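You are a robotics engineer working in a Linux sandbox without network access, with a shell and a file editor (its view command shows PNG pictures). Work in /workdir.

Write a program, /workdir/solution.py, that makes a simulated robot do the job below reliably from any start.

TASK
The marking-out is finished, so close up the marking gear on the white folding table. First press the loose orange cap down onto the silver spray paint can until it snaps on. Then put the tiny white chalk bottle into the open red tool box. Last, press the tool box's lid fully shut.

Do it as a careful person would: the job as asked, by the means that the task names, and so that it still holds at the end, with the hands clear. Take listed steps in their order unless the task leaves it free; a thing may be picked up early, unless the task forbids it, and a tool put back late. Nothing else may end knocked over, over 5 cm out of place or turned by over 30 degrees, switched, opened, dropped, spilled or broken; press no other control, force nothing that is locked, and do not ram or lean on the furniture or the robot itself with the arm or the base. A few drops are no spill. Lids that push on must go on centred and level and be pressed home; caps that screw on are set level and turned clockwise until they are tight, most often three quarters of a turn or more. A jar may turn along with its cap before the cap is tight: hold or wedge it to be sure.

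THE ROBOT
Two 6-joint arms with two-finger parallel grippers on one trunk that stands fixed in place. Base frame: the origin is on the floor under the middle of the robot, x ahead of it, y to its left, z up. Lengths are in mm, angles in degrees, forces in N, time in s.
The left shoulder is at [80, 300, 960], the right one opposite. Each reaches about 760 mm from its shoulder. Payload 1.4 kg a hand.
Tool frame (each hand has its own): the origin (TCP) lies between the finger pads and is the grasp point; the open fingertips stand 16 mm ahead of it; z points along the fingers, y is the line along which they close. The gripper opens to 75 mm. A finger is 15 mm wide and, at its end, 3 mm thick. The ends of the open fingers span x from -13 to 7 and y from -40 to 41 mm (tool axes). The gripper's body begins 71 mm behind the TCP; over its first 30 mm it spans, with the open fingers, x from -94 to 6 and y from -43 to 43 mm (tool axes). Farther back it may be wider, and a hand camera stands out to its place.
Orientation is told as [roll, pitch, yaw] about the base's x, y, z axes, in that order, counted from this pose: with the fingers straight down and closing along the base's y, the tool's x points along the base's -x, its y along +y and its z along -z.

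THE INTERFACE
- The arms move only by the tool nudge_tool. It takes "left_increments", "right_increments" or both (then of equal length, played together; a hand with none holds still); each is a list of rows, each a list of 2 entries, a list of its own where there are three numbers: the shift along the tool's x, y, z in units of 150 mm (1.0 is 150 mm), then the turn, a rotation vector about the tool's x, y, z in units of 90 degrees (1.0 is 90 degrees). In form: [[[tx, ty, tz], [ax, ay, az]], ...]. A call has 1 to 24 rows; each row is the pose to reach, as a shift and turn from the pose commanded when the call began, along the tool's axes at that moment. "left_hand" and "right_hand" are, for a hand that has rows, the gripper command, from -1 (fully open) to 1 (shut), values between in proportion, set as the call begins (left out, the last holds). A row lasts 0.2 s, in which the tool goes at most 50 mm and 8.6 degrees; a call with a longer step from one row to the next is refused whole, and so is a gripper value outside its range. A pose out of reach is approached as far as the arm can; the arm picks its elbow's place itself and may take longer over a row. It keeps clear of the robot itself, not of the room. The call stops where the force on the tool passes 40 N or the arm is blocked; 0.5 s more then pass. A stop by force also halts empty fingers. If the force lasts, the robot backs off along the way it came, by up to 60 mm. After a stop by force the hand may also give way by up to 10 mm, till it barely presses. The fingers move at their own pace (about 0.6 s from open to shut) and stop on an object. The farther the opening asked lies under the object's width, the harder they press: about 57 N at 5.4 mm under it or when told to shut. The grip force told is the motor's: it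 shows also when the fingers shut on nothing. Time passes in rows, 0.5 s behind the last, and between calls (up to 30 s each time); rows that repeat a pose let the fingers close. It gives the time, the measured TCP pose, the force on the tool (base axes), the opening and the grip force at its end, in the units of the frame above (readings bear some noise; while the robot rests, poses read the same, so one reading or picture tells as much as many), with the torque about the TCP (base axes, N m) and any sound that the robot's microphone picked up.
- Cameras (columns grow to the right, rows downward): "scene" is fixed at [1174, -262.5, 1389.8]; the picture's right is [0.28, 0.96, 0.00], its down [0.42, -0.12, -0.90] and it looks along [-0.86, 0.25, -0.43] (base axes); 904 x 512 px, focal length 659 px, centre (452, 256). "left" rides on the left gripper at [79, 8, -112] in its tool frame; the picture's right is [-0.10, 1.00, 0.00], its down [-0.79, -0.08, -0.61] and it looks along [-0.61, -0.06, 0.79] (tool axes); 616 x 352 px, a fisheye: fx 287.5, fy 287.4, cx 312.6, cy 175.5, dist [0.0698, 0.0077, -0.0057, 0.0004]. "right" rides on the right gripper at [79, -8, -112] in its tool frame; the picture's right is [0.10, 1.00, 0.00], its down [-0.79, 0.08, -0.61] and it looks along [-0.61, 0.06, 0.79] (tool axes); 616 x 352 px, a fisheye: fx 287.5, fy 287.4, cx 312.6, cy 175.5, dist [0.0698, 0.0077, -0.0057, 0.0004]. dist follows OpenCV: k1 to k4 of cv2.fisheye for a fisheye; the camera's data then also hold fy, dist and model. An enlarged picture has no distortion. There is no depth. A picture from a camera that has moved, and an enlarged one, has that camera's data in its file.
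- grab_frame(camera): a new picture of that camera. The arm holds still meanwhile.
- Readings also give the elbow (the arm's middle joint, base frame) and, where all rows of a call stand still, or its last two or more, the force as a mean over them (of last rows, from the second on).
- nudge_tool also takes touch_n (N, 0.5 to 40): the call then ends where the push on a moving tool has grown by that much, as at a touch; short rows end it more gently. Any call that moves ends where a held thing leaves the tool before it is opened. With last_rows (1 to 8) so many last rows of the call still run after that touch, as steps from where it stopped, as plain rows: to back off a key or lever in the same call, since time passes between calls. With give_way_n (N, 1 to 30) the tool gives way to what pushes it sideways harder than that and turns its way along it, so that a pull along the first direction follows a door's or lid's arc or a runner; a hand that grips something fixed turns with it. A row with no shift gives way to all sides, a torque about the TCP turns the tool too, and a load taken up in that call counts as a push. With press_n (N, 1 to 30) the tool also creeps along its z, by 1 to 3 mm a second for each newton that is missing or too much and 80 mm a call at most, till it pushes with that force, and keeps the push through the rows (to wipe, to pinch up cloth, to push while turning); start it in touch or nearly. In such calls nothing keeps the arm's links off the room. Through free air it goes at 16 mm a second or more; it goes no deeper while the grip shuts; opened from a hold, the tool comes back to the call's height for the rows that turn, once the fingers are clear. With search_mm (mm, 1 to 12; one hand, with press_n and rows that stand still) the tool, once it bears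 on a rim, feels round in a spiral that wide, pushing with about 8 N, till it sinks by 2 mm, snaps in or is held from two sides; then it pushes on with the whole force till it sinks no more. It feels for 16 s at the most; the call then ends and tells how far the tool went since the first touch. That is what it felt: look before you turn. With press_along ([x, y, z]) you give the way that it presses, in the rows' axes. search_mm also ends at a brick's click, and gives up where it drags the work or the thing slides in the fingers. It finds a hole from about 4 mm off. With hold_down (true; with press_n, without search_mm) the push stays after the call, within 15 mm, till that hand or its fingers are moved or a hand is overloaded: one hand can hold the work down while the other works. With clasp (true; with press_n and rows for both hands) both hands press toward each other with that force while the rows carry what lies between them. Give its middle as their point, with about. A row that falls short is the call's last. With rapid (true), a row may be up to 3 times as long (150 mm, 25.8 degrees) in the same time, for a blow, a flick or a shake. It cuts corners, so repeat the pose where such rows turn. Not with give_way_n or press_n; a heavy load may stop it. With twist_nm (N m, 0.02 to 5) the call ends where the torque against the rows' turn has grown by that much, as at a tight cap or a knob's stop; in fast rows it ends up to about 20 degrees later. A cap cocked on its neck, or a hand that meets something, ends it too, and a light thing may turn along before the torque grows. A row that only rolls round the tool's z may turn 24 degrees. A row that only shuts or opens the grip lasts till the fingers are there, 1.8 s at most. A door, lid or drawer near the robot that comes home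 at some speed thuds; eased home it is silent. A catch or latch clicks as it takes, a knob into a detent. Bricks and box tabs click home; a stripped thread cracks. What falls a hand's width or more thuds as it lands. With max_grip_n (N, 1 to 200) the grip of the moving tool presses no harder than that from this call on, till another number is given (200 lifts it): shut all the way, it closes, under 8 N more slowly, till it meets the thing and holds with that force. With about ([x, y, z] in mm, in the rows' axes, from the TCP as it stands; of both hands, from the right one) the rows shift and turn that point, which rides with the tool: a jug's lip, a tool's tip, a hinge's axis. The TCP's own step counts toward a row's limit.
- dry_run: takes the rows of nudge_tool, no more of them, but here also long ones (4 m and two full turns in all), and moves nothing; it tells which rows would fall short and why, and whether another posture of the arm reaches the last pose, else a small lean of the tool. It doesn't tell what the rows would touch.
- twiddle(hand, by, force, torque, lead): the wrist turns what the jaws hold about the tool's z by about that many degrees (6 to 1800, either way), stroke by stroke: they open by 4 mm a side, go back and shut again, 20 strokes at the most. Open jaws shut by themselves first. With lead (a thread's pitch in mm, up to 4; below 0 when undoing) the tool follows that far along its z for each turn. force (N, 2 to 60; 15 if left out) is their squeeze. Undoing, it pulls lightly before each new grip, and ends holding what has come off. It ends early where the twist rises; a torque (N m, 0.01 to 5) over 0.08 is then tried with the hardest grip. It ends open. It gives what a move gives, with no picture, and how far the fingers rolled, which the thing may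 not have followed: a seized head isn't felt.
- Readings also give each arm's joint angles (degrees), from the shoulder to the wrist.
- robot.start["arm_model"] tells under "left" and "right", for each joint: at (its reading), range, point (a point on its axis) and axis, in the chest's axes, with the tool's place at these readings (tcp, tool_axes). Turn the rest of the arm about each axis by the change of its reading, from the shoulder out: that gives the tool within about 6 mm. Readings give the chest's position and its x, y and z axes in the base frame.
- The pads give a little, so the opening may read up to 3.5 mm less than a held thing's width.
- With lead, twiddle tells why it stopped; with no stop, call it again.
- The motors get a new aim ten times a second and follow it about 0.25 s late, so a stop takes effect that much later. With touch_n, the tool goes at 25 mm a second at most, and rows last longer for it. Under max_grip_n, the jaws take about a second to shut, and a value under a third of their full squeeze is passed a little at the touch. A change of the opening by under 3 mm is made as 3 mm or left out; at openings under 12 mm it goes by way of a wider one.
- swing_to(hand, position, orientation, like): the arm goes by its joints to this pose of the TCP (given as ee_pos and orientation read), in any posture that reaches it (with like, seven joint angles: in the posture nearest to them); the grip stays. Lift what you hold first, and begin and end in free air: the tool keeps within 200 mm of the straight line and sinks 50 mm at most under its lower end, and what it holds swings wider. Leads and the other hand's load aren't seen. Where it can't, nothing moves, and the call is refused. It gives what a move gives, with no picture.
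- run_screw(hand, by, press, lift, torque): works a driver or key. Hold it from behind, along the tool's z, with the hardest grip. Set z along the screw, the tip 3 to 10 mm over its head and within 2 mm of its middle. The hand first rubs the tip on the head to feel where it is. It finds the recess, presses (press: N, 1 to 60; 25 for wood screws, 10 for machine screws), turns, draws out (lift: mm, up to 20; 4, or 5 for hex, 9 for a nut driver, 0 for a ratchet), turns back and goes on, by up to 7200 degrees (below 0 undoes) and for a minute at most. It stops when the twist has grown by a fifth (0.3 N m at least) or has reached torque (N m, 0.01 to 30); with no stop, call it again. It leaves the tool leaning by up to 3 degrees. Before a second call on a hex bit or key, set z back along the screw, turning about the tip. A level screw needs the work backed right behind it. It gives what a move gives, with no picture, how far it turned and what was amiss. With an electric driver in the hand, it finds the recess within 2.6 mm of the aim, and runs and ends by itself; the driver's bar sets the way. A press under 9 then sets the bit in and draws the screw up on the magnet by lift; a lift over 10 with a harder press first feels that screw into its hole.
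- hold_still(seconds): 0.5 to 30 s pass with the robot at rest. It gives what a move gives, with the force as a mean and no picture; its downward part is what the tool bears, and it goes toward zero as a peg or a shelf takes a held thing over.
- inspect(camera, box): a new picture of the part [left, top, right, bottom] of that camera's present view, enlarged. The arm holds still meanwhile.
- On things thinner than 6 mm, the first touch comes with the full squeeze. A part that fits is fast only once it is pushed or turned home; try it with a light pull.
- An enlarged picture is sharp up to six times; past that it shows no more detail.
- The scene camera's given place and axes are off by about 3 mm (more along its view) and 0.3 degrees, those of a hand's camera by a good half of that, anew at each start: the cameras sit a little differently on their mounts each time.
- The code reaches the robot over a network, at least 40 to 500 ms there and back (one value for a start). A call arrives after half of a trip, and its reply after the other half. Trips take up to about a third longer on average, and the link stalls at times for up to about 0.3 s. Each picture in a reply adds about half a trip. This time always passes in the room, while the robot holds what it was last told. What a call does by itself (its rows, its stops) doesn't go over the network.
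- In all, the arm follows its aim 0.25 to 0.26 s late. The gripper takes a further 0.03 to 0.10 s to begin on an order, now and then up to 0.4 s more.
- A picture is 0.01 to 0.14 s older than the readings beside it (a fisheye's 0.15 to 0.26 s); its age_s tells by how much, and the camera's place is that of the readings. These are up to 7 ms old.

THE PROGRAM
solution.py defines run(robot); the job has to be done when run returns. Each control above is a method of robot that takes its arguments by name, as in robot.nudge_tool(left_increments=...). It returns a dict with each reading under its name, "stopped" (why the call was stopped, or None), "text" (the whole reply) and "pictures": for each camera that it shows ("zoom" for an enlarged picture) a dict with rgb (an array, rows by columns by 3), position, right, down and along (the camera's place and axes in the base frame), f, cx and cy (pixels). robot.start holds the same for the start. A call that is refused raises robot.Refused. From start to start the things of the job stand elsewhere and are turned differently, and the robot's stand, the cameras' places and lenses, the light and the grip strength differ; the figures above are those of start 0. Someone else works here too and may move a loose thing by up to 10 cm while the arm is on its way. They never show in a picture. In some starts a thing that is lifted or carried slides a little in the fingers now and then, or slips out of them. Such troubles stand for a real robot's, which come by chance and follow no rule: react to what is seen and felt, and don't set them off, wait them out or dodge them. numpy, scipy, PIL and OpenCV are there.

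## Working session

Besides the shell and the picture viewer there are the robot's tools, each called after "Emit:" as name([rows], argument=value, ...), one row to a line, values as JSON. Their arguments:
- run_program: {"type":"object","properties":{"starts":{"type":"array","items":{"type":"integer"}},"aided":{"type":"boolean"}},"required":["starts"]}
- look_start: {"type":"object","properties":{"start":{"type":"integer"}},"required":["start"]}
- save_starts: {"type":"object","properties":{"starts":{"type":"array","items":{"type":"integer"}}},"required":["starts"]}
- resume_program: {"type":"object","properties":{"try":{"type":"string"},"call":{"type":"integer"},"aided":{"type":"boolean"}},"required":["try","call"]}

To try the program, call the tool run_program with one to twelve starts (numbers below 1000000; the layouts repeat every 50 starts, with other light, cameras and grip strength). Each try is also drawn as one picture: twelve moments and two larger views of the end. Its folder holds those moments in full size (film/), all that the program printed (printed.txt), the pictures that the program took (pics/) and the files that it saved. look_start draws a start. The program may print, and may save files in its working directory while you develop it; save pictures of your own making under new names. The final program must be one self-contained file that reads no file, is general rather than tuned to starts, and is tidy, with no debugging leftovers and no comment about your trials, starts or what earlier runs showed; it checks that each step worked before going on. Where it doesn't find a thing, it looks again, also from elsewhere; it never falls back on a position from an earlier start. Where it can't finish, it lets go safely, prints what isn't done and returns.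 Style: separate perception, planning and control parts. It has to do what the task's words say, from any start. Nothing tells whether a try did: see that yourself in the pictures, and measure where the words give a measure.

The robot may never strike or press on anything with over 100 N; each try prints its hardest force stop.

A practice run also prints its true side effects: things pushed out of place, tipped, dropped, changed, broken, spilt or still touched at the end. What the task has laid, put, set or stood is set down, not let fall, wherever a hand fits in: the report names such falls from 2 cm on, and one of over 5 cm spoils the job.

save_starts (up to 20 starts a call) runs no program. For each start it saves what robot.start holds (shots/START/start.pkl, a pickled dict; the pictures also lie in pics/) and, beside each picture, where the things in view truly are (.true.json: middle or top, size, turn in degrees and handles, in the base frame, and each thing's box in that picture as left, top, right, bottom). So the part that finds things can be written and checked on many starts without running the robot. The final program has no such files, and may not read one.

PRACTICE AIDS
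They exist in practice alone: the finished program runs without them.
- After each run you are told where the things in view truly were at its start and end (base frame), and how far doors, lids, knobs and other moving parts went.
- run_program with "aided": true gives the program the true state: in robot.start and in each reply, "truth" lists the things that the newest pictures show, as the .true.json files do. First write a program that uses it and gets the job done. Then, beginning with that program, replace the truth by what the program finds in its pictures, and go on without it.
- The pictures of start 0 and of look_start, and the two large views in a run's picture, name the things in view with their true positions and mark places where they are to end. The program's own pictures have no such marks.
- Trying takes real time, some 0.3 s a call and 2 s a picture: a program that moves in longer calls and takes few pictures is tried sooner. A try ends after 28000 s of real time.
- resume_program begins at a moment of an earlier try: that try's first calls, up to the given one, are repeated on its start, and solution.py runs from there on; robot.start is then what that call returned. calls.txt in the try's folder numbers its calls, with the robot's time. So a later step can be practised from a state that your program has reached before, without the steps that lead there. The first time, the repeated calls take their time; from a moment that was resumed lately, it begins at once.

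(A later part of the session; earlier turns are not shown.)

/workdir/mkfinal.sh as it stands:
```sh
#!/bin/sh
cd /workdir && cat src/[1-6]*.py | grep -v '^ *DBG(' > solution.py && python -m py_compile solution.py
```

```bash
cd /workdir; ./mkfinal.sh; awk 'length>120{print FNR": "$0}' solution.py; wc -l solution.py src/*
```

```text
933:         adjust(views, [*self.standing(), self.held], {self.held: HELD_DOUBT, **self.doubts(views, 3.0)}, reaches=WIDE[2:])
987:         arm.home, arm.points, arm.tool = self.home - errors[:6], self.points + errors[6:], shifted(self.tool, errors[6:])
1043:         return np.minimum((postures - self.limits[:, 0]) * [1, 1, 0.4, 1, 1, 1], self.limits[:, 1] - postures).min(axis=-1)
1209:         options = np.vstack([best, np.repeat(best, 10, axis=0) + random.normal(0, share * play, (10 * len(best), len(play)))])
1340:         merits = self.rated([space] * 5, tracks, min(space.gaps(self.hand.posture)[0] - 2, 15)) - 2 * np.arange(len(ends))
1387:         leans = np.array([lean for lean, grasp in grasps.items() if thing.skin(inverse(grasp))[:, 2].min() > -JAW_DEPTH])
1671:         """A view from the hand's camera. The farther the joints have turned since the last, the less sure is its place."""
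1718:         """Push straight down at a point of the tool frame, ever harder, with the least force at least and until the sound.
1773:         return View(picture, self.fixed, frame(shift) @ turned_about(place, turn), place + shift, np.eye(6), balls=balls)
2020:         """Centre the held cap over the can and press it down. If it does not snap, leave it seated for the fingertips."""
2134:         """After a trouble: note a thing that has left the fingers, let go of a cap that is fast on the can, and look."""
  2169 solution.py
   152 src/10_geometry.py
   244 src/20_shapes.py
   556 src/30_perception.py
   637 src/40_planning.py
   154 src/50_control.py
   435 src/60_job.py
  4347 total
```

```bash
cd /workdir; cat mkfinal.sh; cat dev/ed.py; cat src/10_geometry.py src/20_shapes.py
```

```text
#!/bin/sh
cd /workdir && cat src/[1-6]*.py | grep -v '^ *DBG(' > solution.py && python -m py_compile solution.py
def sub(f,a,b,n=1):
    s=open(f).read(); assert s.count(a)>=1,(f,a); open(f,'w').write(s.replace(a,b) if n==0 else s.replace(a,b,n))
G='/workdir/src/10_geometry.py';S='/workdir/src/20_shapes.py';P='/workdir/src/30_perception.py';J='/workdir/src/60_job.py';C='/workdir/src/50_control.py';L='/workdir/src/40_planning.py'
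"""Cap the spray can, put the chalk bottle into the tool box and press its lid shut.

Parts: geometry, shapes, perception, planning, control, and the job that ties them together.
Lengths are in mm; poses are 4 x 4 matrices in the base frame unless a name says otherwise.
"""
import collections
import contextlib
import copy
import functools
import itertools

import cv2
import numpy as np
from scipy import linalg, ndimage
from scipy.spatial import ConvexHull
from scipy.spatial.transform import Rotation

# =============================================================================================
# Geometry
# =============================================================================================

UP = np.array([0.0, 0.0, 1.0])
FINGERS_DOWN = np.diag([-1.0, 1.0, -1.0])


def unit(vectors):
    return vectors / (np.linalg.norm(vectors, axis=-1, keepdims=True) + 1e-12)


def rotation(degrees):
    """The matrix of a rotation vector given in degrees."""
    return Rotation.from_rotvec(np.radians(degrees)).as_matrix()


def rotation_vector(matrix):
    return np.degrees(Rotation.from_matrix(matrix).as_rotvec())


def frame(position=(0, 0, 0), axes=None):
    pose = np.eye(4)
    pose[:3, 3] = position
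    if axes is not None:
        pose[:3, :3] = axes
    return pose


def inverse(pose):
    return np.linalg.inv(pose)


def carry(pose, points):
    return np.asarray(points, float) @ pose[:3, :3].T + pose[:3, 3]


def shifted(pose, shift):
    return frame(shift) @ pose


def turned_about(point, degrees):
    """The motion that turns about a point by a rotation vector."""
    return frame(point, rotation(degrees)) @ frame(-np.asarray(point, float))


def apart(one, other):
    """Distance and angle between two poses."""
    return (np.linalg.norm(one[:3, 3] - other[:3, 3]),
            np.linalg.norm(rotation_vector(one[:3, :3].T @ other[:3, :3])))


def between(one, other, share):
    turn = rotation_vector(one[:3, :3].T @ other[:3, :3])
    return frame(one[:3, 3] + share * (other[:3, 3] - one[:3, 3]), one[:3, :3] @ rotation(share * turn))


def aimed(position, heading, lean, roll=0.0):
    """A tool pose whose fingers lean from straight down toward a heading."""
    axes = rotation([0, 0, heading]) @ rotation([0, -lean, 0]) @ FINGERS_DOWN @ rotation([0, 0, roll])
    return frame(position, axes)


def bearing(vector):
    return np.degrees(np.arctan2(vector[1], vector[0]))


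def circle(radius, height, count=40):
    angles = np.arange(count) * 2 * np.pi / count
    return np.c_[radius * np.cos(angles), radius * np.sin(angles), np.full(count, float(height))]


class Solid:
    """A convex body, given by points whose hull it is."""

    def __init__(self, points):
        points = np.asarray(points, float)
        hull = ConvexHull(points)
        self.corners = points[hull.vertices]
        self.planes = np.unique(hull.equations.round(4), axis=0)
        ends, faces = [], []
        for face, (corners, neighbours) in enumerate(zip(hull.simplices, hull.neighbors)):
            for k, other in enumerate(neighbours):
                if other > face and hull.equations[face, :3] @ hull.equations[other, :3] < 1 - 1e-7:
                    ends.append(points[np.delete(corners, k)])
                    faces.append(hull.equations[[face, other]])
        self.ends, self.faces = np.array(ends), np.array(faces)

    @classmethod
    def block(cls, *spans):
        return cls(list(itertools.product(*spans)))

    @classmethod
    def lathed(cls, *rings, count=40):
        return cls(np.vstack([circle(radius, height, count) for radius, height in rings]))

    def hides(self, eye, points, slack=0.0):
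        """Which points lie behind the body, grown by slack, as seen from the eye."""
        height = self.planes[:, :3] @ eye + self.planes[:, 3] - slack
        slope = (points - eye) @ self.planes[:, :3].T
        share = -height / np.where(np.abs(slope) < 1e-9, 1e-9, slope)
        enters = np.where(slope < 0, share, 0.0).max(axis=1)
        leaves = np.where(slope >= 0, share, 1.0).min(axis=1)
        return enters < np.minimum(leaves, 1.0)

    def outline(self, eye, spacing):
        """Points of the silhouette, each with the outward normal that is square to the line of sight."""
        facing = self.faces[..., :3] @ eye + self.faces[..., 3] > 0
        rim = facing[:, 0] != facing[:, 1]
        ends, outward = self.ends[rim], self.faces[rim, :, :3].sum(axis=1)
        lengths = np.linalg.norm(ends[:, 1] - ends[:, 0], axis=1)
        counts = np.diff(np.round(np.r_[0, np.cumsum(lengths)] / spacing)).astype(int)
        edge = np.repeat(np.arange(len(ends)), counts)
        share = (np.arange(len(edge)) - np.repeat(np.cumsum(counts) - counts, counts) + 0.5) / counts[edge]
        along = ends[edge, 1] - ends[edge, 0]
        points = ends[edge, 0] + share[:, None] * along
        normals = unit(np.cross(along, points - eye))
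        return points, normals * np.sign((normals * outward[edge]).sum(axis=1, keepdims=True))


class Hoop:
    """A circle drawn on a lathed body: a rim or the border of a band, seen where its surface faces the eye."""

    def __init__(self, radius, height, facing=(1.0, 0.0), across=(0.0, 1.0)):
        self.radius, self.height, self.facing, self.across = radius, height, facing, across

    def outline(self, eye, spacing):
        points = circle(self.radius, self.height, max(12, int(2 * np.pi * self.radius / spacing)))
        radial = unit(points * [1, 1, 0])
        normals = unit(np.cross(np.cross(UP, radial), points - eye))
        normals *= np.sign((normals * (self.across[0] * radial + self.across[1] * UP)).sum(axis=1, keepdims=True))
        seen = (unit(self.facing[0] * radial + self.facing[1] * UP) * unit(eye - points)).sum(axis=1) > 0.15
        return points[seen], normals[seen]


# =============================================================================================
# Shapes of the things and of the robot
# =============================================================================================

TABLE_Z = 740.0
CAP_RADIUS, CAP_HEIGHT = 33.0, 56.0
CAN_RADIUS, CAN_SHOULDER, CAN_HEIGHT = 33.0, 166.5, 205.0
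BOTTLE_RADIUS, BOTTLE_HEIGHT = 17.0, 75.0
BOX_HALF_DEPTH, BOX_HALF_WIDTH, BOX_HEIGHT, BOX_FLOOR = 104.0, 200.0, 123.0, 5.0
HINGE = np.array([106.0, 0.0, 124.0])
LID_LENGTH, LID_DEPTH, LID_OPEN = 210.0, 57.0, 105.0
HANDLE = np.array([-106.0, 0.0, 71.0])
FULL_OPENING = 75.0
FINGERTIP = np.array([6.0, 0.0, 16.0])

# A tint weighs red, green and blue so that the sum falls outward across an edge; ANY takes every edge.
ANY = np.zeros(3)
ORANGE = np.array([0.75, -0.15, -0.6])
RED = np.array([0.8, -0.5, -0.3])
BLUE = np.array([-0.9, -0.1, 0.5])
DARK = np.array([-0.33, -0.34, -0.33])


def looks_orange(red, green, blue):
    return (red > 1.5 * green) & (red > 2.3 * blue + 10) & (green - blue > 0.08 * red)


def looks_red(red, green, blue):
    return (red > 1.7 * np.maximum(green, blue) + 8) & (green - blue < 0.1 * red)


def looks_dark_or_red(red, green, blue):
    return (red + green + blue < 220) | looks_red(red, green, blue)


def lattice(*spans):
    return np.array(list(itertools.product(*(np.linspace(*span) for span in spans))))


def rounded_plate(low, high, half_width, radius, height):
    """Points round a rectangle with rounded corners."""
    return np.vstack([circle(radius, height, 16) + [x, y, 0] for x in (low + radius, high - radius)
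                      for y in (radius - half_width, half_width - radius)])


def tray(low, high, half_width, base, rim, wall=5.0):
    """The bottom and four walls of an open box."""
    along, across, upward = (low, high), (-half_width, half_width), (base, rim)
    return [Solid.block(along, across, (base, base + wall * np.sign(rim - base))),
            Solid.block((low, low + wall), across, upward), Solid.block((high - wall, high), across, upward),
            Solid.block(along, (-half_width, wall - half_width), upward),
            Solid.block(along, (half_width - wall, half_width), upward)]


class Thing:
    """A lathed thing. Its state is its foot's place and its tilt (a rotation vector about x and y).

    Marks are the edges that a camera sees of it, as (link, Solid or Hoop, tint), and patches its colours,
    as (link, inner points, colour test). Hulls are what the arm must avoid. Clearness is how well views
    have shown it lately.
    """

    name, marks, patches, hulls = "", [], [], []
    radius = height = weight = clearness = 0.0

    def __init__(self, x, y):
        self.state = np.array([x, y, TABLE_Z, 0.0, 0.0])

    def links(self, state=None):
        state = self.state if state is None else state
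        return [frame(state[:3], rotation([state[3], state[4], 0]))]

    @property
    def expected(self):
        return self.state.copy()

    @property
    def pose(self):
        return self.links()[0]

    @property
    def foot(self):
        return self.pose[:3, 3]

    @property
    def axis(self):
        return self.pose[:3, 2]

    @property
    def middle(self):
        return self.foot + self.axis * self.height / 2

    @property
    def on_its_side(self):
        return abs(self.axis[2]) < 0.7

    @property
    def upright(self):
        return self.axis[2] >= 0.7

    @property
    def perched(self):
        return self.foot[2] > TABLE_Z + CAN_SHOULDER / 2

    @property
    def freedom(self):
        """How far a fit may move each part of the state of a thing that rests on the table or on the can."""
        tilt = 10.0 * (self.on_its_side or self.perched)
        return np.array([15.0, 15.0, 10.0 * self.perched, tilt, tilt])

    def put(self, pose):
        swing = np.cross(UP, pose[:3, 2])
        tilt = unit(swing + [1e-9, 0, 0]) * np.degrees(np.arctan2(np.linalg.norm(swing), pose[2, 2]))
        self.state = np.r_[pose[:3, 3], tilt[:2]]
        return self

    @classmethod
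    def lying(cls):
        """The thing on its side, in each of several directions."""
        return [cls(0, 0).put(frame([0, 0, TABLE_Z + cls.radius], rotation([0, 0, heading]) @ rotation([0, 90, 0])))
                for heading in range(0, 360, 20)]

    def extents(self, axes):
        """How far the thing reaches from its middle along x, y and z, for each of the directions of its axis."""
        return np.abs(axes) * self.height / 2 + self.radius * np.sqrt(np.maximum(1 - axes ** 2, 0))

    def skin(self, pose):
        """Balls (x, y, z, radius) round the inside of the thing's skin, with the thing at a pose."""
        radius, corners = 8.0, self.hulls[0][1].corners
        heights = np.unique(corners[:, 2])
        widths = [corners[corners[:, 2] == z, 0].max() for z in heights]
        rings = [circle(max(np.interp(z, heights, widths) - radius, 0), z, 12)
                 for z in np.linspace(radius, self.height - radius, 3 + int(self.height / 50))]
        return np.c_[carry(pose, np.vstack(rings)), np.full(12 * len(rings), radius)]

    def room(self, pose, others):
        """The least distance from the thing at a pose to the other things."""
        balls = self.skin(pose)
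        return min((((carry(inverse(place), balls[:, :3]) @ solid.planes[:, :3].T + solid.planes[:, 3]).max(axis=1)
                     - balls[:, 3]).min() for other in others for place, solid in other.obstacles()), default=np.inf)

    def screens(self):
        links = self.links()
        return [(links[link], shape) for link, shape, _ in self.marks if isinstance(shape, Solid)]

    def obstacles(self):
        links = self.links()
        return [(links[link], solid) for link, solid in self.hulls]


class Cap(Thing):
    name, radius, height = "cap", CAP_RADIUS, CAP_HEIGHT
    marks = [(0, Solid.lathed((radius, 0), (radius, height - 1), (radius - 1, height), count=60), ORANGE)]
    patches = [(0, np.vstack([circle(radius - 8, 8, 6), circle(radius - 8, height - 8, 6)]), looks_orange)]
    hulls = [(0, Solid.lathed((radius + 0.5, 0), (radius + 0.5, height), count=16))]


class Can(Thing):
    name, radius, height, weight = "can", CAN_RADIUS, CAN_HEIGHT, 4.0
    marks = [(0, Solid.lathed((radius, 0), (radius, CAN_SHOULDER), count=60), ANY),
             (0, Solid.lathed((27.5, CAN_SHOULDER), (11.5, 190.5)), ANY),
             (0, Solid.lathed((6, 190.5), (6, height), count=20), ANY),
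             (0, Hoop(radius, CAN_SHOULDER), ANY),
             (0, Hoop(27.5, CAN_SHOULDER, facing=(0.8, 0.6), across=(1, 0)), ANY),
             (0, Hoop(11.5, 190.5, facing=(0.8, 0.6), across=(1, 0)), ANY),
             (0, Hoop(radius, 53.0), ORANGE),
             (0, Hoop(radius, 50.0, across=(0, -1)), ORANGE)]
    hulls = [(0, Solid.lathed((radius + 0.5, 0), (radius + 0.5, CAN_SHOULDER), (7, height), count=16))]


class CappedCan(Can):
    height = CAN_SHOULDER + CAP_HEIGHT - 2
    marks = [Can.marks[0], *Can.marks[-2:],
             (0, Solid.lathed((CAP_RADIUS, CAN_SHOULDER), (CAP_RADIUS, height - 1), (CAP_RADIUS - 1, height), count=60),
              ORANGE)]
    patches = [(link, points + CAN_SHOULDER * UP, test) for link, points, test in Cap.patches]
    hulls = [(0, Solid.lathed((CAN_RADIUS + 0.5, 0), (CAN_RADIUS + 0.5, height), count=16))]


class Bottle(Thing):
    name, radius, height = "bottle", BOTTLE_RADIUS, BOTTLE_HEIGHT
    marks = [(0, Solid.lathed((15, 0), (radius, 2.5), (radius, 49), (15.5, 54), (11, 58.5), count=30), ANY),
             (0, Solid.lathed((11, 59), (11, 74), (10, height), count=24), ANY),
             (0, Hoop(radius, 39.5), BLUE),
             (0, Hoop(radius, 27.0, across=(0, -1)), BLUE)]
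    hulls = [(0, Solid.lathed((radius, 0), (radius, 52), (11, height), count=12))]


class ToolBox(Thing):
    """Its state is x, y, the heading from its front toward its hinge, and the lid's angle."""

    name, height = "tool box", BOX_HEIGHT + LID_LENGTH
    freedom = np.array([20.0, 20.0, 8.0, 0])
    marks = [(0, Solid(np.vstack([rounded_plate(inset - BOX_HALF_DEPTH, BOX_HALF_DEPTH - inset,
                                                BOX_HALF_WIDTH - inset, 12, z)
                                  for inset, z in ((4, 0), (1, 5), (1, BOX_HEIGHT))])), DARK),
             (1, Solid(np.vstack([rounded_plate(inset - LID_LENGTH, -2 - inset, BOX_HALF_WIDTH - inset, 12, z)
                                  for inset, z in ((0, 0), (1, LID_DEPTH - 10), (4, LID_DEPTH - 3),
                                                   (11, LID_DEPTH))])), RED)]
    patches = [(0, lattice((-85, 85, 2), (-180, 180, 5), (20, 100, 2)), looks_dark_or_red),
               (1, lattice((-190, -25, 4), (-180, 180, 7), (10, 45, 2)), looks_red)]
    hulls = ([(0, solid) for solid in tray(-BOX_HALF_DEPTH, BOX_HALF_DEPTH, BOX_HALF_WIDTH, 0, BOX_HEIGHT)]
             + [(0, Solid.block((-BOX_HALF_DEPTH - 7, -BOX_HALF_DEPTH), (-160, 160), (0, BOX_HEIGHT)))]
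             + [(1, solid) for solid in tray(-LID_LENGTH, -2, BOX_HALF_WIDTH, LID_DEPTH, 0)]
             + [(1, Solid.block((-LID_LENGTH - 10, -LID_LENGTH), (-135, 135), (-8, 35))),
                (1, Solid([(HANDLE[0] + x, side * y, z) for x in (-11, 11) for side in (-1, 1)
                           for y, z in ((85, LID_DEPTH), (65, HANDLE[2] + 6))]))])

    def __init__(self, x, y, heading=0.0, angle=LID_OPEN):
        self.state = np.array([x, y, heading, angle], float)

    @property
    def angle(self):
        return self.state[3]

    @angle.setter
    def angle(self, angle):
        self.state[3] = angle

    def contains(self, thing):
        x, y, _ = carry(inverse(self.pose), thing.middle)
        return abs(x) < BOX_HALF_DEPTH and abs(y) < BOX_HALF_WIDTH

    def links(self, state=None):
        x, y, heading, angle = self.state if state is None else state
        body = frame([x, y, TABLE_Z], rotation([0, 0, heading]))
        return [body, body @ frame(HINGE, rotation([0, angle, 0]))]


def finger_corners(opening):
    """Both fingers as convex pieces in the tool frame: the blade and the shelf that carries it."""
    blade = np.array([(6, 0, 16), (-8, 0, 16), (6, 3, 16), (-8, 3, 16),
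                      (7, 0, -55), (7, 24, -55), (-62, 0, -48), (-62, 22, -55)], float)
    shelf = np.array([(x, y, z) for x, z in ((7, -55), (7, -72), (-94, -57), (-94, -72), (-55, -45))
                      for y in (0, 24)], float)
    return [(piece + [0, opening / 2, 0]) * [1, side, 1] for side in (-1, 1) for piece in (blade, shelf)]


def gripper_solids(opening):
    return [Solid(piece) for piece in finger_corners(opening)] + [
        Solid.block((-94, 7), (-43, 43), (-100, -60)), Solid.block((-75, -13), (-31, 31), (-275, -100)),
        Solid.block((-143, -75), (-32, 32), (-203, -134))]
```

```bash
cd /workdir; cat src/30_perception.py
```

```text
# =============================================================================================
# Perception
# =============================================================================================

COLOUR_WEIGHT = 0.25
LEAST_CLEARNESS, CLEAR_FIND = 0.28, 0.33  # evidence per share of a thing in sight: to keep it, to take it as found
BOX_ZONE = np.array([380.0, -300]), np.array([800.0, 260])
HELD_DOUBT = np.eye(5) * 5.0 ** 2
WIDE = (25, 20, 15, 11, 8, 6, 4, 3, 2, 1.5)
NARROW = (8, 6, 4, 3, 2, 2, 1.5, 1.5)


class Calibration:
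    """A running estimate of the errors that put a camera elsewhere than stated; they drift between views."""

    def __init__(self, doubts, drifts):
        self.errors = np.zeros(len(doubts))
        self.doubt = self.first_doubt = variances(doubts)
        self.drift = variances(drifts)

    def learn(self, view):
        self.errors, self.doubt = view.state.copy(), view.doubt_left + self.drift

    def loosen(self, times):
        self.doubt = self.doubt + times * self.drift


def variances(deviations):
    return np.diag(np.square(deviations, dtype=float))


class View:
    """A picture with its camera. Its state is the errors of its calibration, as far as this picture shows them.

    motion is what the known errors do to the camera's stated pose; modes tell how a change in each error
    shifts it further, and turns it about the pivot. Screens are the solids of the hand that carries the
    camera, and balls stand for the arms.
    """

    def __init__(self, picture, calibration, motion, pivot, modes, screens=(), balls=np.zeros((0, 4))):
        self.image = cv2.GaussianBlur(picture["rgb"].astype(np.float32), (0, 0), 0.7)
        self.size = np.array(self.image.shape[1::-1])
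        self.focal = np.array([picture["f"], picture.get("fy", picture["f"])])
        self.centre = np.array([picture["cx"], picture["cy"]]) - 0.5
        self.fisheye = picture["dist"] if picture.get("model") == "fisheye" else None
        axes = Rotation.from_matrix(np.array([picture[k] for k in ("right", "down", "along")]).T).as_matrix()
        self.assumed = motion @ frame(picture["position"], axes)
        self.calibration, self.pivot, self.modes = calibration, pivot, modes
        self.own_screens, self.balls = screens, balls
        self.expected, self.state = calibration.errors, calibration.errors.copy()
        self.doubt = self.doubt_left = calibration.doubt
        self.fields = {}

    def correction(self, state=None):
        twist = self.modes @ ((self.state if state is None else state) - self.expected)
        return frame(twist[:3]) @ turned_about(self.pivot, twist[3:])

    @property
    def surprise(self):
        """The squared number of standard deviations by which the state is off what was expected."""
        return (self.state - self.expected) @ np.linalg.solve(self.doubt, self.state - self.expected)

    @property
    def pose(self):
        return self.correction() @ self.assumed

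    @property
    def eye(self):
        return self.pose[:3, 3]

    def pixels(self, points):
        local = carry(inverse(self.pose), points)
        if self.fisheye is None:
            return local[..., :2] / np.maximum(local[..., 2:], 1e-3) * self.focal + self.centre
        angle = np.minimum(np.arctan2(np.linalg.norm(local[..., :2], axis=-1), local[..., 2]), 1.5)
        bent = angle * np.polyval([*self.fisheye[::-1], 1], angle ** 2)
        return unit(local[..., :2]) * bent[..., None] * self.focal + self.centre

    def rays(self, pixels):
        flat = (np.asarray(pixels, float) - self.centre) / self.focal
        if self.fisheye is None:
            return unit(np.c_[flat, np.ones(len(flat))]) @ self.pose[:3, :3].T
        angle = bent = np.linalg.norm(flat, axis=1)
        for _ in range(8):
            angle = bent / np.polyval([*self.fisheye[::-1], 1], angle ** 2)
        return np.c_[unit(flat) * np.sin(angle)[:, None], np.cos(angle)] @ self.pose[:3, :3].T

    def holds(self, pixels, border=3):
        inside = ((pixels >= border) & (pixels < self.size - 1 - border)).all(axis=-1)
        if self.fisheye is not None:
            inside &= np.linalg.norm((pixels - self.centre) / self.focal, axis=-1) < 1.1
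        return inside

    def hidden(self, points, screens=(), slack=3.0):
        """Which points are behind the robot's own parts or behind the given placed solids."""
        eye = self.eye
        sight, centres = points - eye, self.balls[:, :3] - eye
        along = np.clip(unit(sight) @ centres.T, 0, None)
        covered = ((centres ** 2).sum(axis=1) - along ** 2 < (self.balls[:, 3] + slack) ** 2) & (
            along < np.linalg.norm(sight, axis=1, keepdims=True))
        return covered.any(axis=1) | behind(eye, points, self.hand_screens() + list(screens), slack)

    def hand_screens(self):
        return [(self.correction() @ pose, solid) for pose, solid in self.own_screens]

    def clear(self):
        """The mask of pixels that show the room and not the robot's own hand."""
        coarse = np.stack(np.meshgrid(*(np.arange(1.5, side, 4) for side in self.size)), axis=-1)
        pixels = coarse.reshape(-1, 2)
        clear = self.holds(pixels) & ~behind(self.eye, self.eye + 500 * self.rays(pixels), self.hand_screens(), 3)
        return cv2.resize(clear.reshape(coarse.shape[:2]).astype(np.float32), tuple(self.size.tolist()))

    def field(self, tint, blur):
        """Where a tint falls off, as vectors; for ANY, how edges run, as vectors of twice their angle."""
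        key = (*tint, blur)
        if key not in self.fields:
            right, down = (cv2.Sobel(self.image, cv2.CV_32F, *order) / 4 for order in ((1, 0), (0, 1)))
            if np.any(tint):
                field = -np.dstack([right @ tint, down @ tint])
                field /= np.linalg.norm(field, axis=2, keepdims=True) + 10
            else:
                field = np.dstack([(right ** 2 - down ** 2).mean(axis=2), 2 * (right * down).mean(axis=2)])
                field /= (right ** 2 + down ** 2).mean(axis=2, keepdims=True) + 25
            self.fields[key] = cv2.GaussianBlur((field * self.clear[..., None]).astype(np.float32), (0, 0), blur)
        return self.fields[key]

    def shade(self, test):
        """The mask of pixels that pass a colour test."""
        if test not in self.fields:
            self.fields[test] = test(*self.image.transpose(2, 0, 1)) * self.clear
        return self.fields[test]


def behind(eye, points, screens, slack):
    hidden = np.zeros(len(points), bool)
    for pose, solid in screens:
        back = inverse(pose)
        hidden |= solid.hides(carry(back, eye), carry(back, points), slack)
    return hidden


def sample(image, pixels, border=cv2.BORDER_REPLICATE):
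    return cv2.remap(image, np.ascontiguousarray(pixels, np.float32), None, cv2.INTER_LINEAR, borderMode=border)


class Contour:
    """The edges of a thing that a view should show: points, outward normals and tints."""

    def __init__(self, view, thing, others=(), spacing=3.0, clip=True):
        links, eye = thing.links(), view.eye
        step = max(spacing * np.linalg.norm(thing.foot + 60 * UP - eye) / view.focal[0], 0.8)
        pieces = []
        for link, shape, tint in thing.marks:
            points, normals = shape.outline(carry(inverse(links[link]), eye), step)
            pieces.append(np.c_[carry(links[link], points), normals @ links[link][:3, :3].T,
                                np.tile(np.r_[tint, link], (len(points), 1))])
        rows = np.vstack(pieces)
        rows = rows[~behind(eye, rows[:, :3], thing.screens(), -0.4)]
        self.whole = len(rows)
        if clip:
            rows = rows[view.holds(view.pixels(rows[:, :3]))]
            screens = [screen for other in others if other is not thing for screen in other.obstacles()]
            rows = rows[~view.hidden(rows[:, :3], screens)]
        self.points, self.normals, self.tints, self.link = rows[:, :3], rows[:, 3:6], rows[:, 6:9], rows[:, 9]
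        self.pixels = view.pixels(self.points)
        sight = unit(self.points - eye)
        along = unit(view.pixels(self.points + 0.1 * np.cross(self.normals, sight)) - self.pixels)
        outward = view.pixels(self.points + 0.1 * self.normals) - self.pixels
        across = along[:, ::-1] * [1, -1]
        gain = (across * outward).sum(axis=1) / 0.1
        self.across, self.gain = across * np.sign(gain)[:, None], np.abs(gain)

    def __len__(self):
        return len(self.points)

    def match(self, view, reach):
        """For each point the offset in pixels to the likeliest edge within reach, and that edge's strength."""
        steps = np.arange(-np.ceil(reach) - 2, np.ceil(reach) + 2.1, 0.5)
        line = self.pixels[:, None] + steps[:, None] * self.across[:, None]
        side = (self.across[:, ::-1] * [1.2, -1.2])[:, None]
        colours = sum(sample(view.image, line + k * side) for k in (-1, 0, 1)) / 3
        fall = colours[:, :-2] - colours[:, 2:]
        tinted = self.tints.any(axis=1)[:, None]
        strength = np.where(tinted, np.einsum("nsc,nc->ns", fall, self.tints), np.sqrt((fall ** 2).mean(axis=2)))
        before, here, after = strength[:, :-2], strength[:, 1:-1], strength[:, 2:]
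        peak = (here >= before) & (here > after) & (here > 1.5)
        offsets = steps[2:-2] + 0.25 * (after - before) / np.maximum(2 * here - before - after, 1e-6) * peak
        merit = peak * here / (np.abs(here) + 12) * np.exp(-0.5 * (offsets / (0.7 * reach)) ** 2)
        best = np.arange(len(self)), merit.argmax(axis=1)
        return offsets[best], np.where(peak[best], here[best], 0.0)

    def likeness(self, view, pixels, blur):
        """How well the picture's edges agree with this contour at each of many sets of pixels."""
        total = np.zeros(len(pixels))
        for tint in np.unique(self.tints, axis=0):
            mine = (self.tints == tint).all(axis=1)
            right, down = self.across[mine].T
            wanted = np.c_[right, down] if tint.any() else np.c_[right ** 2 - down ** 2, 2 * right * down]
            seen = sample(view.field(tint, blur), pixels[:, mine], cv2.BORDER_CONSTANT)
            total += seen.reshape(len(pixels), -1) @ wanted.ravel()
        return total / max(len(self), 1)


def point_rates(body, links_of, contour, free):
    """How fast each contour point moves across its edge, in pixels per unit of each free part of the state."""
    rates = np.zeros((len(contour), len(free)))
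    backs = [inverse(link) for link in links_of(body.state)]
    for column, index in enumerate(free):
        for number, link in enumerate(links_of(body.state + 0.01 * (np.arange(len(body.state)) == index))):
            mine = (contour.link == number) | (len(backs) == 1)
            moved = carry(link @ backs[number], contour.points[mine]) - contour.points[mine]
            rates[mine, column] = (moved * contour.normals[mine]).sum(axis=1) * contour.gain[mine] / 0.01
    return rates


def adjust(views, things, doubts, others=(), reaches=NARROW):
    """Move views and things until the things' contours lie on the pictures' edges.

    doubts maps each view or thing that may move to the covariance of its expected state.
    """
    free = {body: np.flatnonzero(np.diag(doubt)) for body, doubt in doubts.items()}
    ends = np.cumsum([len(indices) for indices in free.values()])
    columns = {body: slice(end - len(free[body]), end) for body, end in zip(free, ends)}
    normal = prior = np.linalg.inv(linalg.block_diag(*(doubts[body][np.ix_(free[body], free[body])] for body in free)))
    first = np.concatenate([body.expected[free[body]] for body in free])
    for reach in reaches:
        rates, offsets, trust = [], [], []
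        for view, thing in itertools.product(views, things):
            contour = Contour(view, thing, [*things, *others])
            if len(contour) < 6:
                continue
            offset, strength = contour.match(view, reach)
            rate = np.zeros((len(contour), ends[-1]))
            if thing in free:
                rate[:, columns[thing]] = point_rates(thing, thing.links, contour, free[thing])
            if view in free:
                rate[:, columns[view]] = -point_rates(view, lambda s: [view.correction(s)], contour, free[view])
            rates.append(rate)
            offsets.append(offset)
            trust.append(strength / (strength + 6) / max(1.0, len(contour) / 150))
        if not rates:
            break
        rates, offsets, trust = np.vstack(rates), np.concatenate(offsets), np.concatenate(trust)
        drift = np.concatenate([body.state[free[body]] for body in free]) - first
        step, scale = np.zeros(ends[-1]), reach
        for _ in range(4):
            weight = trust / (1 + ((offsets - rates @ step) / scale) ** 2) ** 2 / (0.7 + 0.3 * reach) ** 2
            normal = rates.T @ (weight[:, None] * rates) + prior
            step = np.linalg.solve(normal, rates.T @ (weight * offsets) - prior @ drift)
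            scale = max(0.7 * scale, 0.8)
        for body in free:
            body.state[free[body]] += step[columns[body]]
    for view in free.keys() & views:
        view.doubt_left = np.linalg.inv(normal)[columns[view], columns[view]]


def colouring(view, thing, shifts=np.zeros((1, 3))):
    """The share of a thing's patches that have their colour, for each shift of the thing."""
    links = thing.links()
    seen = [sample(view.shade(test), view.pixels(carry(links[link], points) + shifts[:, None]), cv2.BORDER_CONSTANT)
            for link, points, test in thing.patches]
    return np.hstack(seen).mean(axis=1) if seen else np.zeros(len(shifts))


def evidence(view, thing, others=()):
    """How strongly a view shows the thing where it is thought to be, and how much of it should be in sight.

    The first is about 0 where nothing like the thing is, and grows in proportion to the second.
    """
    contour = Contour(view, thing, others)
    if len(contour) < 6:
        return 0.0, 0.0
    in_sight = len(contour) / contour.whole
    edges = contour.likeness(view, contour.pixels[None], 0.8)[0] * in_sight
    return float(edges + COLOUR_WEIGHT * min(colouring(view, thing)[0], in_sight)), in_sight


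def agreement(view, things, others=()):
    """The evidence for all the things per share of them in sight; 0 where next to nothing of them is."""
    found, in_sight = np.sum([(0, 0), *(evidence(view, thing, [*things, *others]) for thing in things)], axis=0)
    return found / max(in_sight, 0.3)


def hollowness(view, cap, end, others):
    """Positive if the end of the cap at that height lies in its own shade, as the open one does; 0 if out of sight."""
    face = carry(cap.pose, np.vstack([circle(radius, end, radius) for radius in (8, 16, 24)]))
    wall = carry(cap.pose, circle(CAP_RADIUS, abs(end - 12), 24))
    facing = unit(view.eye - face.mean(axis=0)) @ unit(face.mean(axis=0) - cap.middle)
    wall = wall[(unit(wall - wall.mean(axis=0)) * unit(view.eye - wall)).sum(axis=1) > 0.25]
    screens = [screen for other in others if other is not cap for screen in other.obstacles()]
    face, wall = (view.pixels(points[~view.hidden(points, screens)]) for points in (face, wall))
    face, wall = face[view.holds(face)], wall[view.holds(wall)]
    if facing < 0.2 or len(face) < 25 or len(wall) < 3:
        return 0.0
    face, wall = (sample(view.image, pixels[None])[0].sum(axis=1) for pixels in (face, wall))
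    least_if_flat = 0.57 + 0.2 * abs(cap.axis[2])
    return facing * np.clip(least_if_flat - np.percentile(face, 25) / np.percentile(wall, 80), -0.2, 0.2)


def support(views, things, others=()):
    """How well views bear out the things, less what they had to be bent for it."""
    return sum(sum(evidence(view, thing, [*things, *others])[0] for thing in things) - 0.004 * view.surprise
               for view in views)


def register(view, things, others=(), tries=4):
    """Align a view with things in known places. If they fit badly, try all errors that the wrist may have."""
    def refined(state, doubt, reaches):
        view.state, view.doubt = state, doubt
        adjust([view], things, {view: doubt}, others, reaches)
        return support([view], things, others), view.state, doubt

    fits = [refined(view.state.copy(), view.doubt, WIDE)]
    if view.own_screens and agreement(view, things, others) < 0.45:
        view.state = view.expected
        changes = lattice(*[(-9, 9, 15)] * 3) @ np.eye(len(view.state))[3:6]
        shifts, turns = np.split(changes @ view.modes.T, 2, axis=1)
        merits = np.zeros(len(changes))
        for thing in things:
            contour = Contour(view, thing, [*things, *others], spacing=8.0)
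            if len(contour) >= 6:
                points = (contour.points - view.pivot - shifts[:, None]) @ rotation(turns) + view.pivot
                merits += contour.likeness(view, view.pixels(points), 3.0) * len(contour) / contour.whole
        peaks = np.flatnonzero(merits == ndimage.maximum_filter(merits.reshape(15, 15, 15), 3).ravel())
        for peak in peaks[np.argsort(-merits[peaks])][:tries]:
            merit, *fit = refined(view.expected + changes[peak], view.calibration.first_doubt, WIDE[3:])
            fits.append((merit - 0.15, *fit))
    _, view.state, view.doubt = max(fits, key=lambda fit: fit[0])


def square_grid(low, high, step):
    counts = np.ceil((np.asarray(high) - low) / step).astype(int)
    spans = [a + (np.arange(n) + 0.5) * (b - a) / n for a, b, n in zip(low, high, counts)]
    return np.array(list(itertools.product(*spans))), (np.asarray(high) - low) / counts


def sweep(view, thing, low, high, blur):
    """Slide a thing over a part of the table. Returns rows of (merit, state), the best of each cell."""
    thing, rows = copy.deepcopy(thing), []
    distance = max(view.eye[2] - TABLE_Z, np.linalg.norm(np.clip(view.eye[:2], low, high) - view.eye[:2]))
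    centres, cell = square_grid(low, high, 0.22 * distance)
    for thing.state[:2] in centres:
        pixel = np.linalg.norm(thing.foot - view.eye) / view.focal[0]
        contour = Contour(view, thing, spacing=max(3.0, thing.height / pixel / 25), clip=False)
        if len(contour) < 6 or not view.holds(contour.pixels).any():
            continue
        shifts = np.pad(square_grid(-cell / 2, cell / 2, 1.5 * blur * pixel)[0], ((0, 0), (0, 1)))
        merit = contour.likeness(view, view.pixels(contour.points + shifts[:, None]), blur)
        merit += COLOUR_WEIGHT * colouring(view, thing, shifts)
        rows.append(np.r_[merit.max(), thing.state[:2] + shifts[merit.argmax(), :2], thing.state[2:]])
    return rows


def find(guesses, sources, views, zone, known, blur=1.5, tries=5, reaches=NARROW):
    """Search a zone of the table in the source views for a thing in any of the guessed attitudes.

    Returns the candidate that all views bear out best, and leaves them aligned with it and the known things.
    """
    candidates = []
    for view in sources:
        rows = [row for guess in guesses for row in sweep(view, guess, *zone, blur)]
        candidates += [row[1:] for row in sorted(rows, key=lambda row: -row[0])[:tries]]
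    before = [view.state for view in views]
    most, best, after = -np.inf, None, before
    for candidate in candidates:
        thing = copy.copy(guesses[0])
        thing.state = candidate
        for view, state in zip(views, before):
            view.state = state.copy()
        doubts = {thing: variances(thing.freedom), **{view: view.doubt for view in views}}
        adjust(views, [thing, *known], doubts, reaches=reaches)
        merit = support(views, [thing, *known])
        if merit > most and (isinstance(thing, ToolBox) or thing.perched or thing.room(thing.pose, known) > -6):
            most, best, after = merit, thing, [view.state for view in views]
    for view, state in zip(views, after):
        view.state = state
    return best


class Scene:
    """What is known of the things, kept up to date from views. Lost ones are not where they were last seen."""

    def __init__(self):
        self.box, self.cap, self.can, self.bottle = self.things = ToolBox(0, 0, 0), Cap(0, 0), Can(0, 0), Bottle(0, 0)
        self.lost, self.fallen = set(self.things), set()
        self.held = self.held_from = None
        self.homes = {}

    def join_cap_and_can(self):
        self.can = CappedCan(*self.can.foot[:2])
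        self.things = self.box, self.can, self.bottle

    def forget(self, *things):
        self.things = tuple(thing for thing in self.things if thing not in things)
        self.lost.difference_update(things)

    def take(self, thing):
        self.held, self.held_from = thing, thing.pose
        self.homes.setdefault(thing.name, thing.foot)
        self.fallen.discard(thing)

    def lose(self, thing):
        self.lost.add(thing)
        self.fallen.add(thing)

    def home(self, thing):
        """Where a thing stood before the robot first took it."""
        return self.homes.get(thing.name, thing.foot)

    def standing(self):
        return [thing for thing in self.things if thing not in self.lost and thing is not self.held]

    def carried(self):
        return [] if self.held is None else [self.held]

    def zone(self):
        """The part of the table where the small things may be; wider if one may have rolled away."""
        x, y = self.box.state[:2]
        side = BOX_HALF_WIDTH + 200 * bool(self.fallen)
        return np.array([165.0, y - side - 60]), np.array([x + BOX_HALF_DEPTH, y + side + 220])

    def sightings(self, thing, views):
        """For each view the evidence for a thing, and the share of it that should be in sight."""
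        return np.array([evidence(view, thing, self.standing() + self.carried()) for view in views])

    def accept(self, thing, found, views):
        """Take over what a search has found, if the views together bear it out."""
        DBG("found", thing, found, views, self)
        shown, in_sight = self.sightings(found, views).sum(axis=0) if found else (0, 0)
        if shown > CLEAR_FIND * max(in_sight, 1.2):
            thing.state, thing.clearness = found.state, shown / in_sight
            self.lost.discard(thing)
            self.align(views, 5.0)

    def search(self, thing, views, guesses, zone):
        """Search a zone for a lost thing in any of the guessed attitudes."""
        self.accept(thing, find(guesses, views, views, zone, self.standing()), views)

    def seek_box(self, views):
        """Search the first view, which is the fixed camera's, for the box in any heading."""
        guesses = [ToolBox(0, 0, heading, self.box.angle) for heading in range(0, 360, 12)]
        self.accept(self.box, find(guesses, views[:1], views, BOX_ZONE, self.standing(), 3.0, 14, WIDE), views)

    def seek(self, thing, views):
        """Search the table for a lost thing. One that has fallen may lie on its side, the cap also on the can."""
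        if thing is self.box:
            self.seek_box(views)
            return
        if thing is self.cap and thing in self.fallen:
            tilts = np.vstack([[0, 0, 0], circle(25, 0, 6)])
            guesses = [Cap(0, 0).put(frame((TABLE_Z + CAN_SHOULDER + 8) * UP, rotation(tilt))) for tilt in tilts]
            self.search(thing, views, guesses, (self.can.foot[:2] - 25, self.can.foot[:2] + 25))
        if thing in self.lost:
            guesses = [type(thing)(0, 0), *(thing.lying() if thing in self.fallen else [])]
            self.search(thing, views, guesses, self.zone())

    def orient_cap(self, views):
        """Tell the cap's open end from its closed one, which its outline does not."""
        cap, things = self.cap, self.standing()
        votes = [hollowness(view, cap, CAP_HEIGHT, things) - hollowness(view, cap, 0, things) for view in views]
        DBG("hollow", np.round(votes, 2).tolist())
        if cap in things and sum(votes) > 0:
            cap.put(cap.pose @ frame(CAP_HEIGHT * UP, rotation([180, 0, 0])))

    def doubts(self, views, play):
        """Freedom for the views, and of about play mm for the standing things."""
        return {**{thing: variances(thing.freedom * play / 15) for thing in self.standing()},
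                **{view: view.doubt for view in views}}

    def align(self, views, play):
        """Fit the views to the standing things, and then both together."""
        for view in views if self.standing() else ():
            register(view, self.standing(), self.carried())
        if self.standing():
            adjust(views, self.standing(), self.doubts(views, play), self.carried())

    def update(self, views, play):
        """Align new views, and check that they show each thing in its place. Returns those that are not there."""
        places = {thing: thing.foot for thing in self.standing()}
        self.align(views, play)
        for thing in places:
            self.check(thing, views)
        return [thing for thing, place in places.items()
                if thing in self.lost or np.linalg.norm(thing.foot - place) > 12]

    def check(self, thing, views):
        """Seek a thing anew if a near view plainly lacks it, or if the near views show it less clearly than before."""
        DBG("check", thing, thing, views, self)
        shown, in_sight = self.sightings(thing, views).T
        near = np.array([view.focal[0] * (thing.height + 2 * thing.radius) > 62 * np.linalg.norm(thing.foot - view.eye)
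                         for view in views])
        lacking = np.any(near & (in_sight > 0.5) & (shown < 0.5 * LEAST_CLEARNESS * in_sight))
        clearness = shown @ near / (in_sight @ near) if in_sight @ near > 0.8 else thing.clearness
        faded, thing.clearness = clearness < 0.8 * thing.clearness, max(clearness, 0.9 * thing.clearness)
        if lacking or faded:
            self.seek_nearby(thing, views, not lacking or np.any(shown > LEAST_CLEARNESS * np.maximum(in_sight, 0.4)))

    def seek_nearby(self, thing, views, seen):
        """Seek a thing anew round its place. If it may still be there, another place must be clearly better."""
        merit, place = support(views, self.standing(), self.carried()), thing.foot[:2]
        states = {body: body.state.copy() for body in [*views, *self.standing()]}
        self.lost.add(thing)
        for view in views:
            view.state = view.expected.copy()
        self.align(views, 0.0)
        if thing is self.box:
            self.seek_box(views)
        else:
            self.search(thing, views, [thing], (place - 120, place + 120))
        if seen and (thing in self.lost or support(views, self.standing(), self.carried()) < merit + 0.15):
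            self.lost.discard(thing)
            for body, state in states.items():
                body.state = state
        if thing in self.lost and thing is not self.box:
            self.lose(thing)

    def measure_lid(self, views):
        """Find the lid's angle anew."""
        def shown(angle):
            self.box.angle = angle
            return sum(evidence(view, self.box)[0] for view in views)

        self.box.angle = max(np.linspace(0, LID_OPEN, 36), key=shown)
        adjust(views, self.standing(), {**self.doubts(views, 0), self.box: variances([6, 6, 2, 6])}, reaches=WIDE[2:])
        DBG("lid", self.box.state)

    def measure_held(self, own, views):
        """Fit the held thing, which may have slid in the fingers, in its hand's view, and then in all views.

        Returns whether its hand's view shows it clearly.
        """
        fits = [copy.deepcopy(self.held) for _ in range(3)]
        for thing, reaches in zip(fits, (NARROW, WIDE[2:], (36, 28) + WIDE)):
            adjust([own], [thing], {thing: HELD_DOUBT}, reaches=reaches)
        best = max(fits, key=lambda thing: evidence(own, thing)[0])
        DBG("held", self.held, best, [own], self)
        found, in_sight = evidence(own, best)
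        if in_sight < 0.45 or found < LEAST_CLEARNESS * in_sight:
            return False
        self.held.state = best.state
        adjust(views, [*self.standing(), self.held], {self.held: HELD_DOUBT, **self.doubts(views, 3.0)}, reaches=WIDE[2:])
        DBG("joint", self.held, self.held, views, self)
        return True


def working_window(view, scene):
    """The part of a picture, as left, top, right and bottom, that shows the box and the table before it."""
    low, high = scene.zone()
    corners = lattice((low[0], high[0], 2), (low[1], high[1] - 100, 2), (TABLE_Z, TABLE_Z + CAN_HEIGHT, 2))
    links = scene.box.links()
    corners = np.vstack([corners, *(carry(links[link], solid.corners) for link, solid in scene.box.hulls)])
    pixels = view.pixels(corners)
    return np.clip([pixels.min(axis=0) - 12, pixels.max(axis=0) + 12], 0, view.size).astype(int).ravel().tolist()
```

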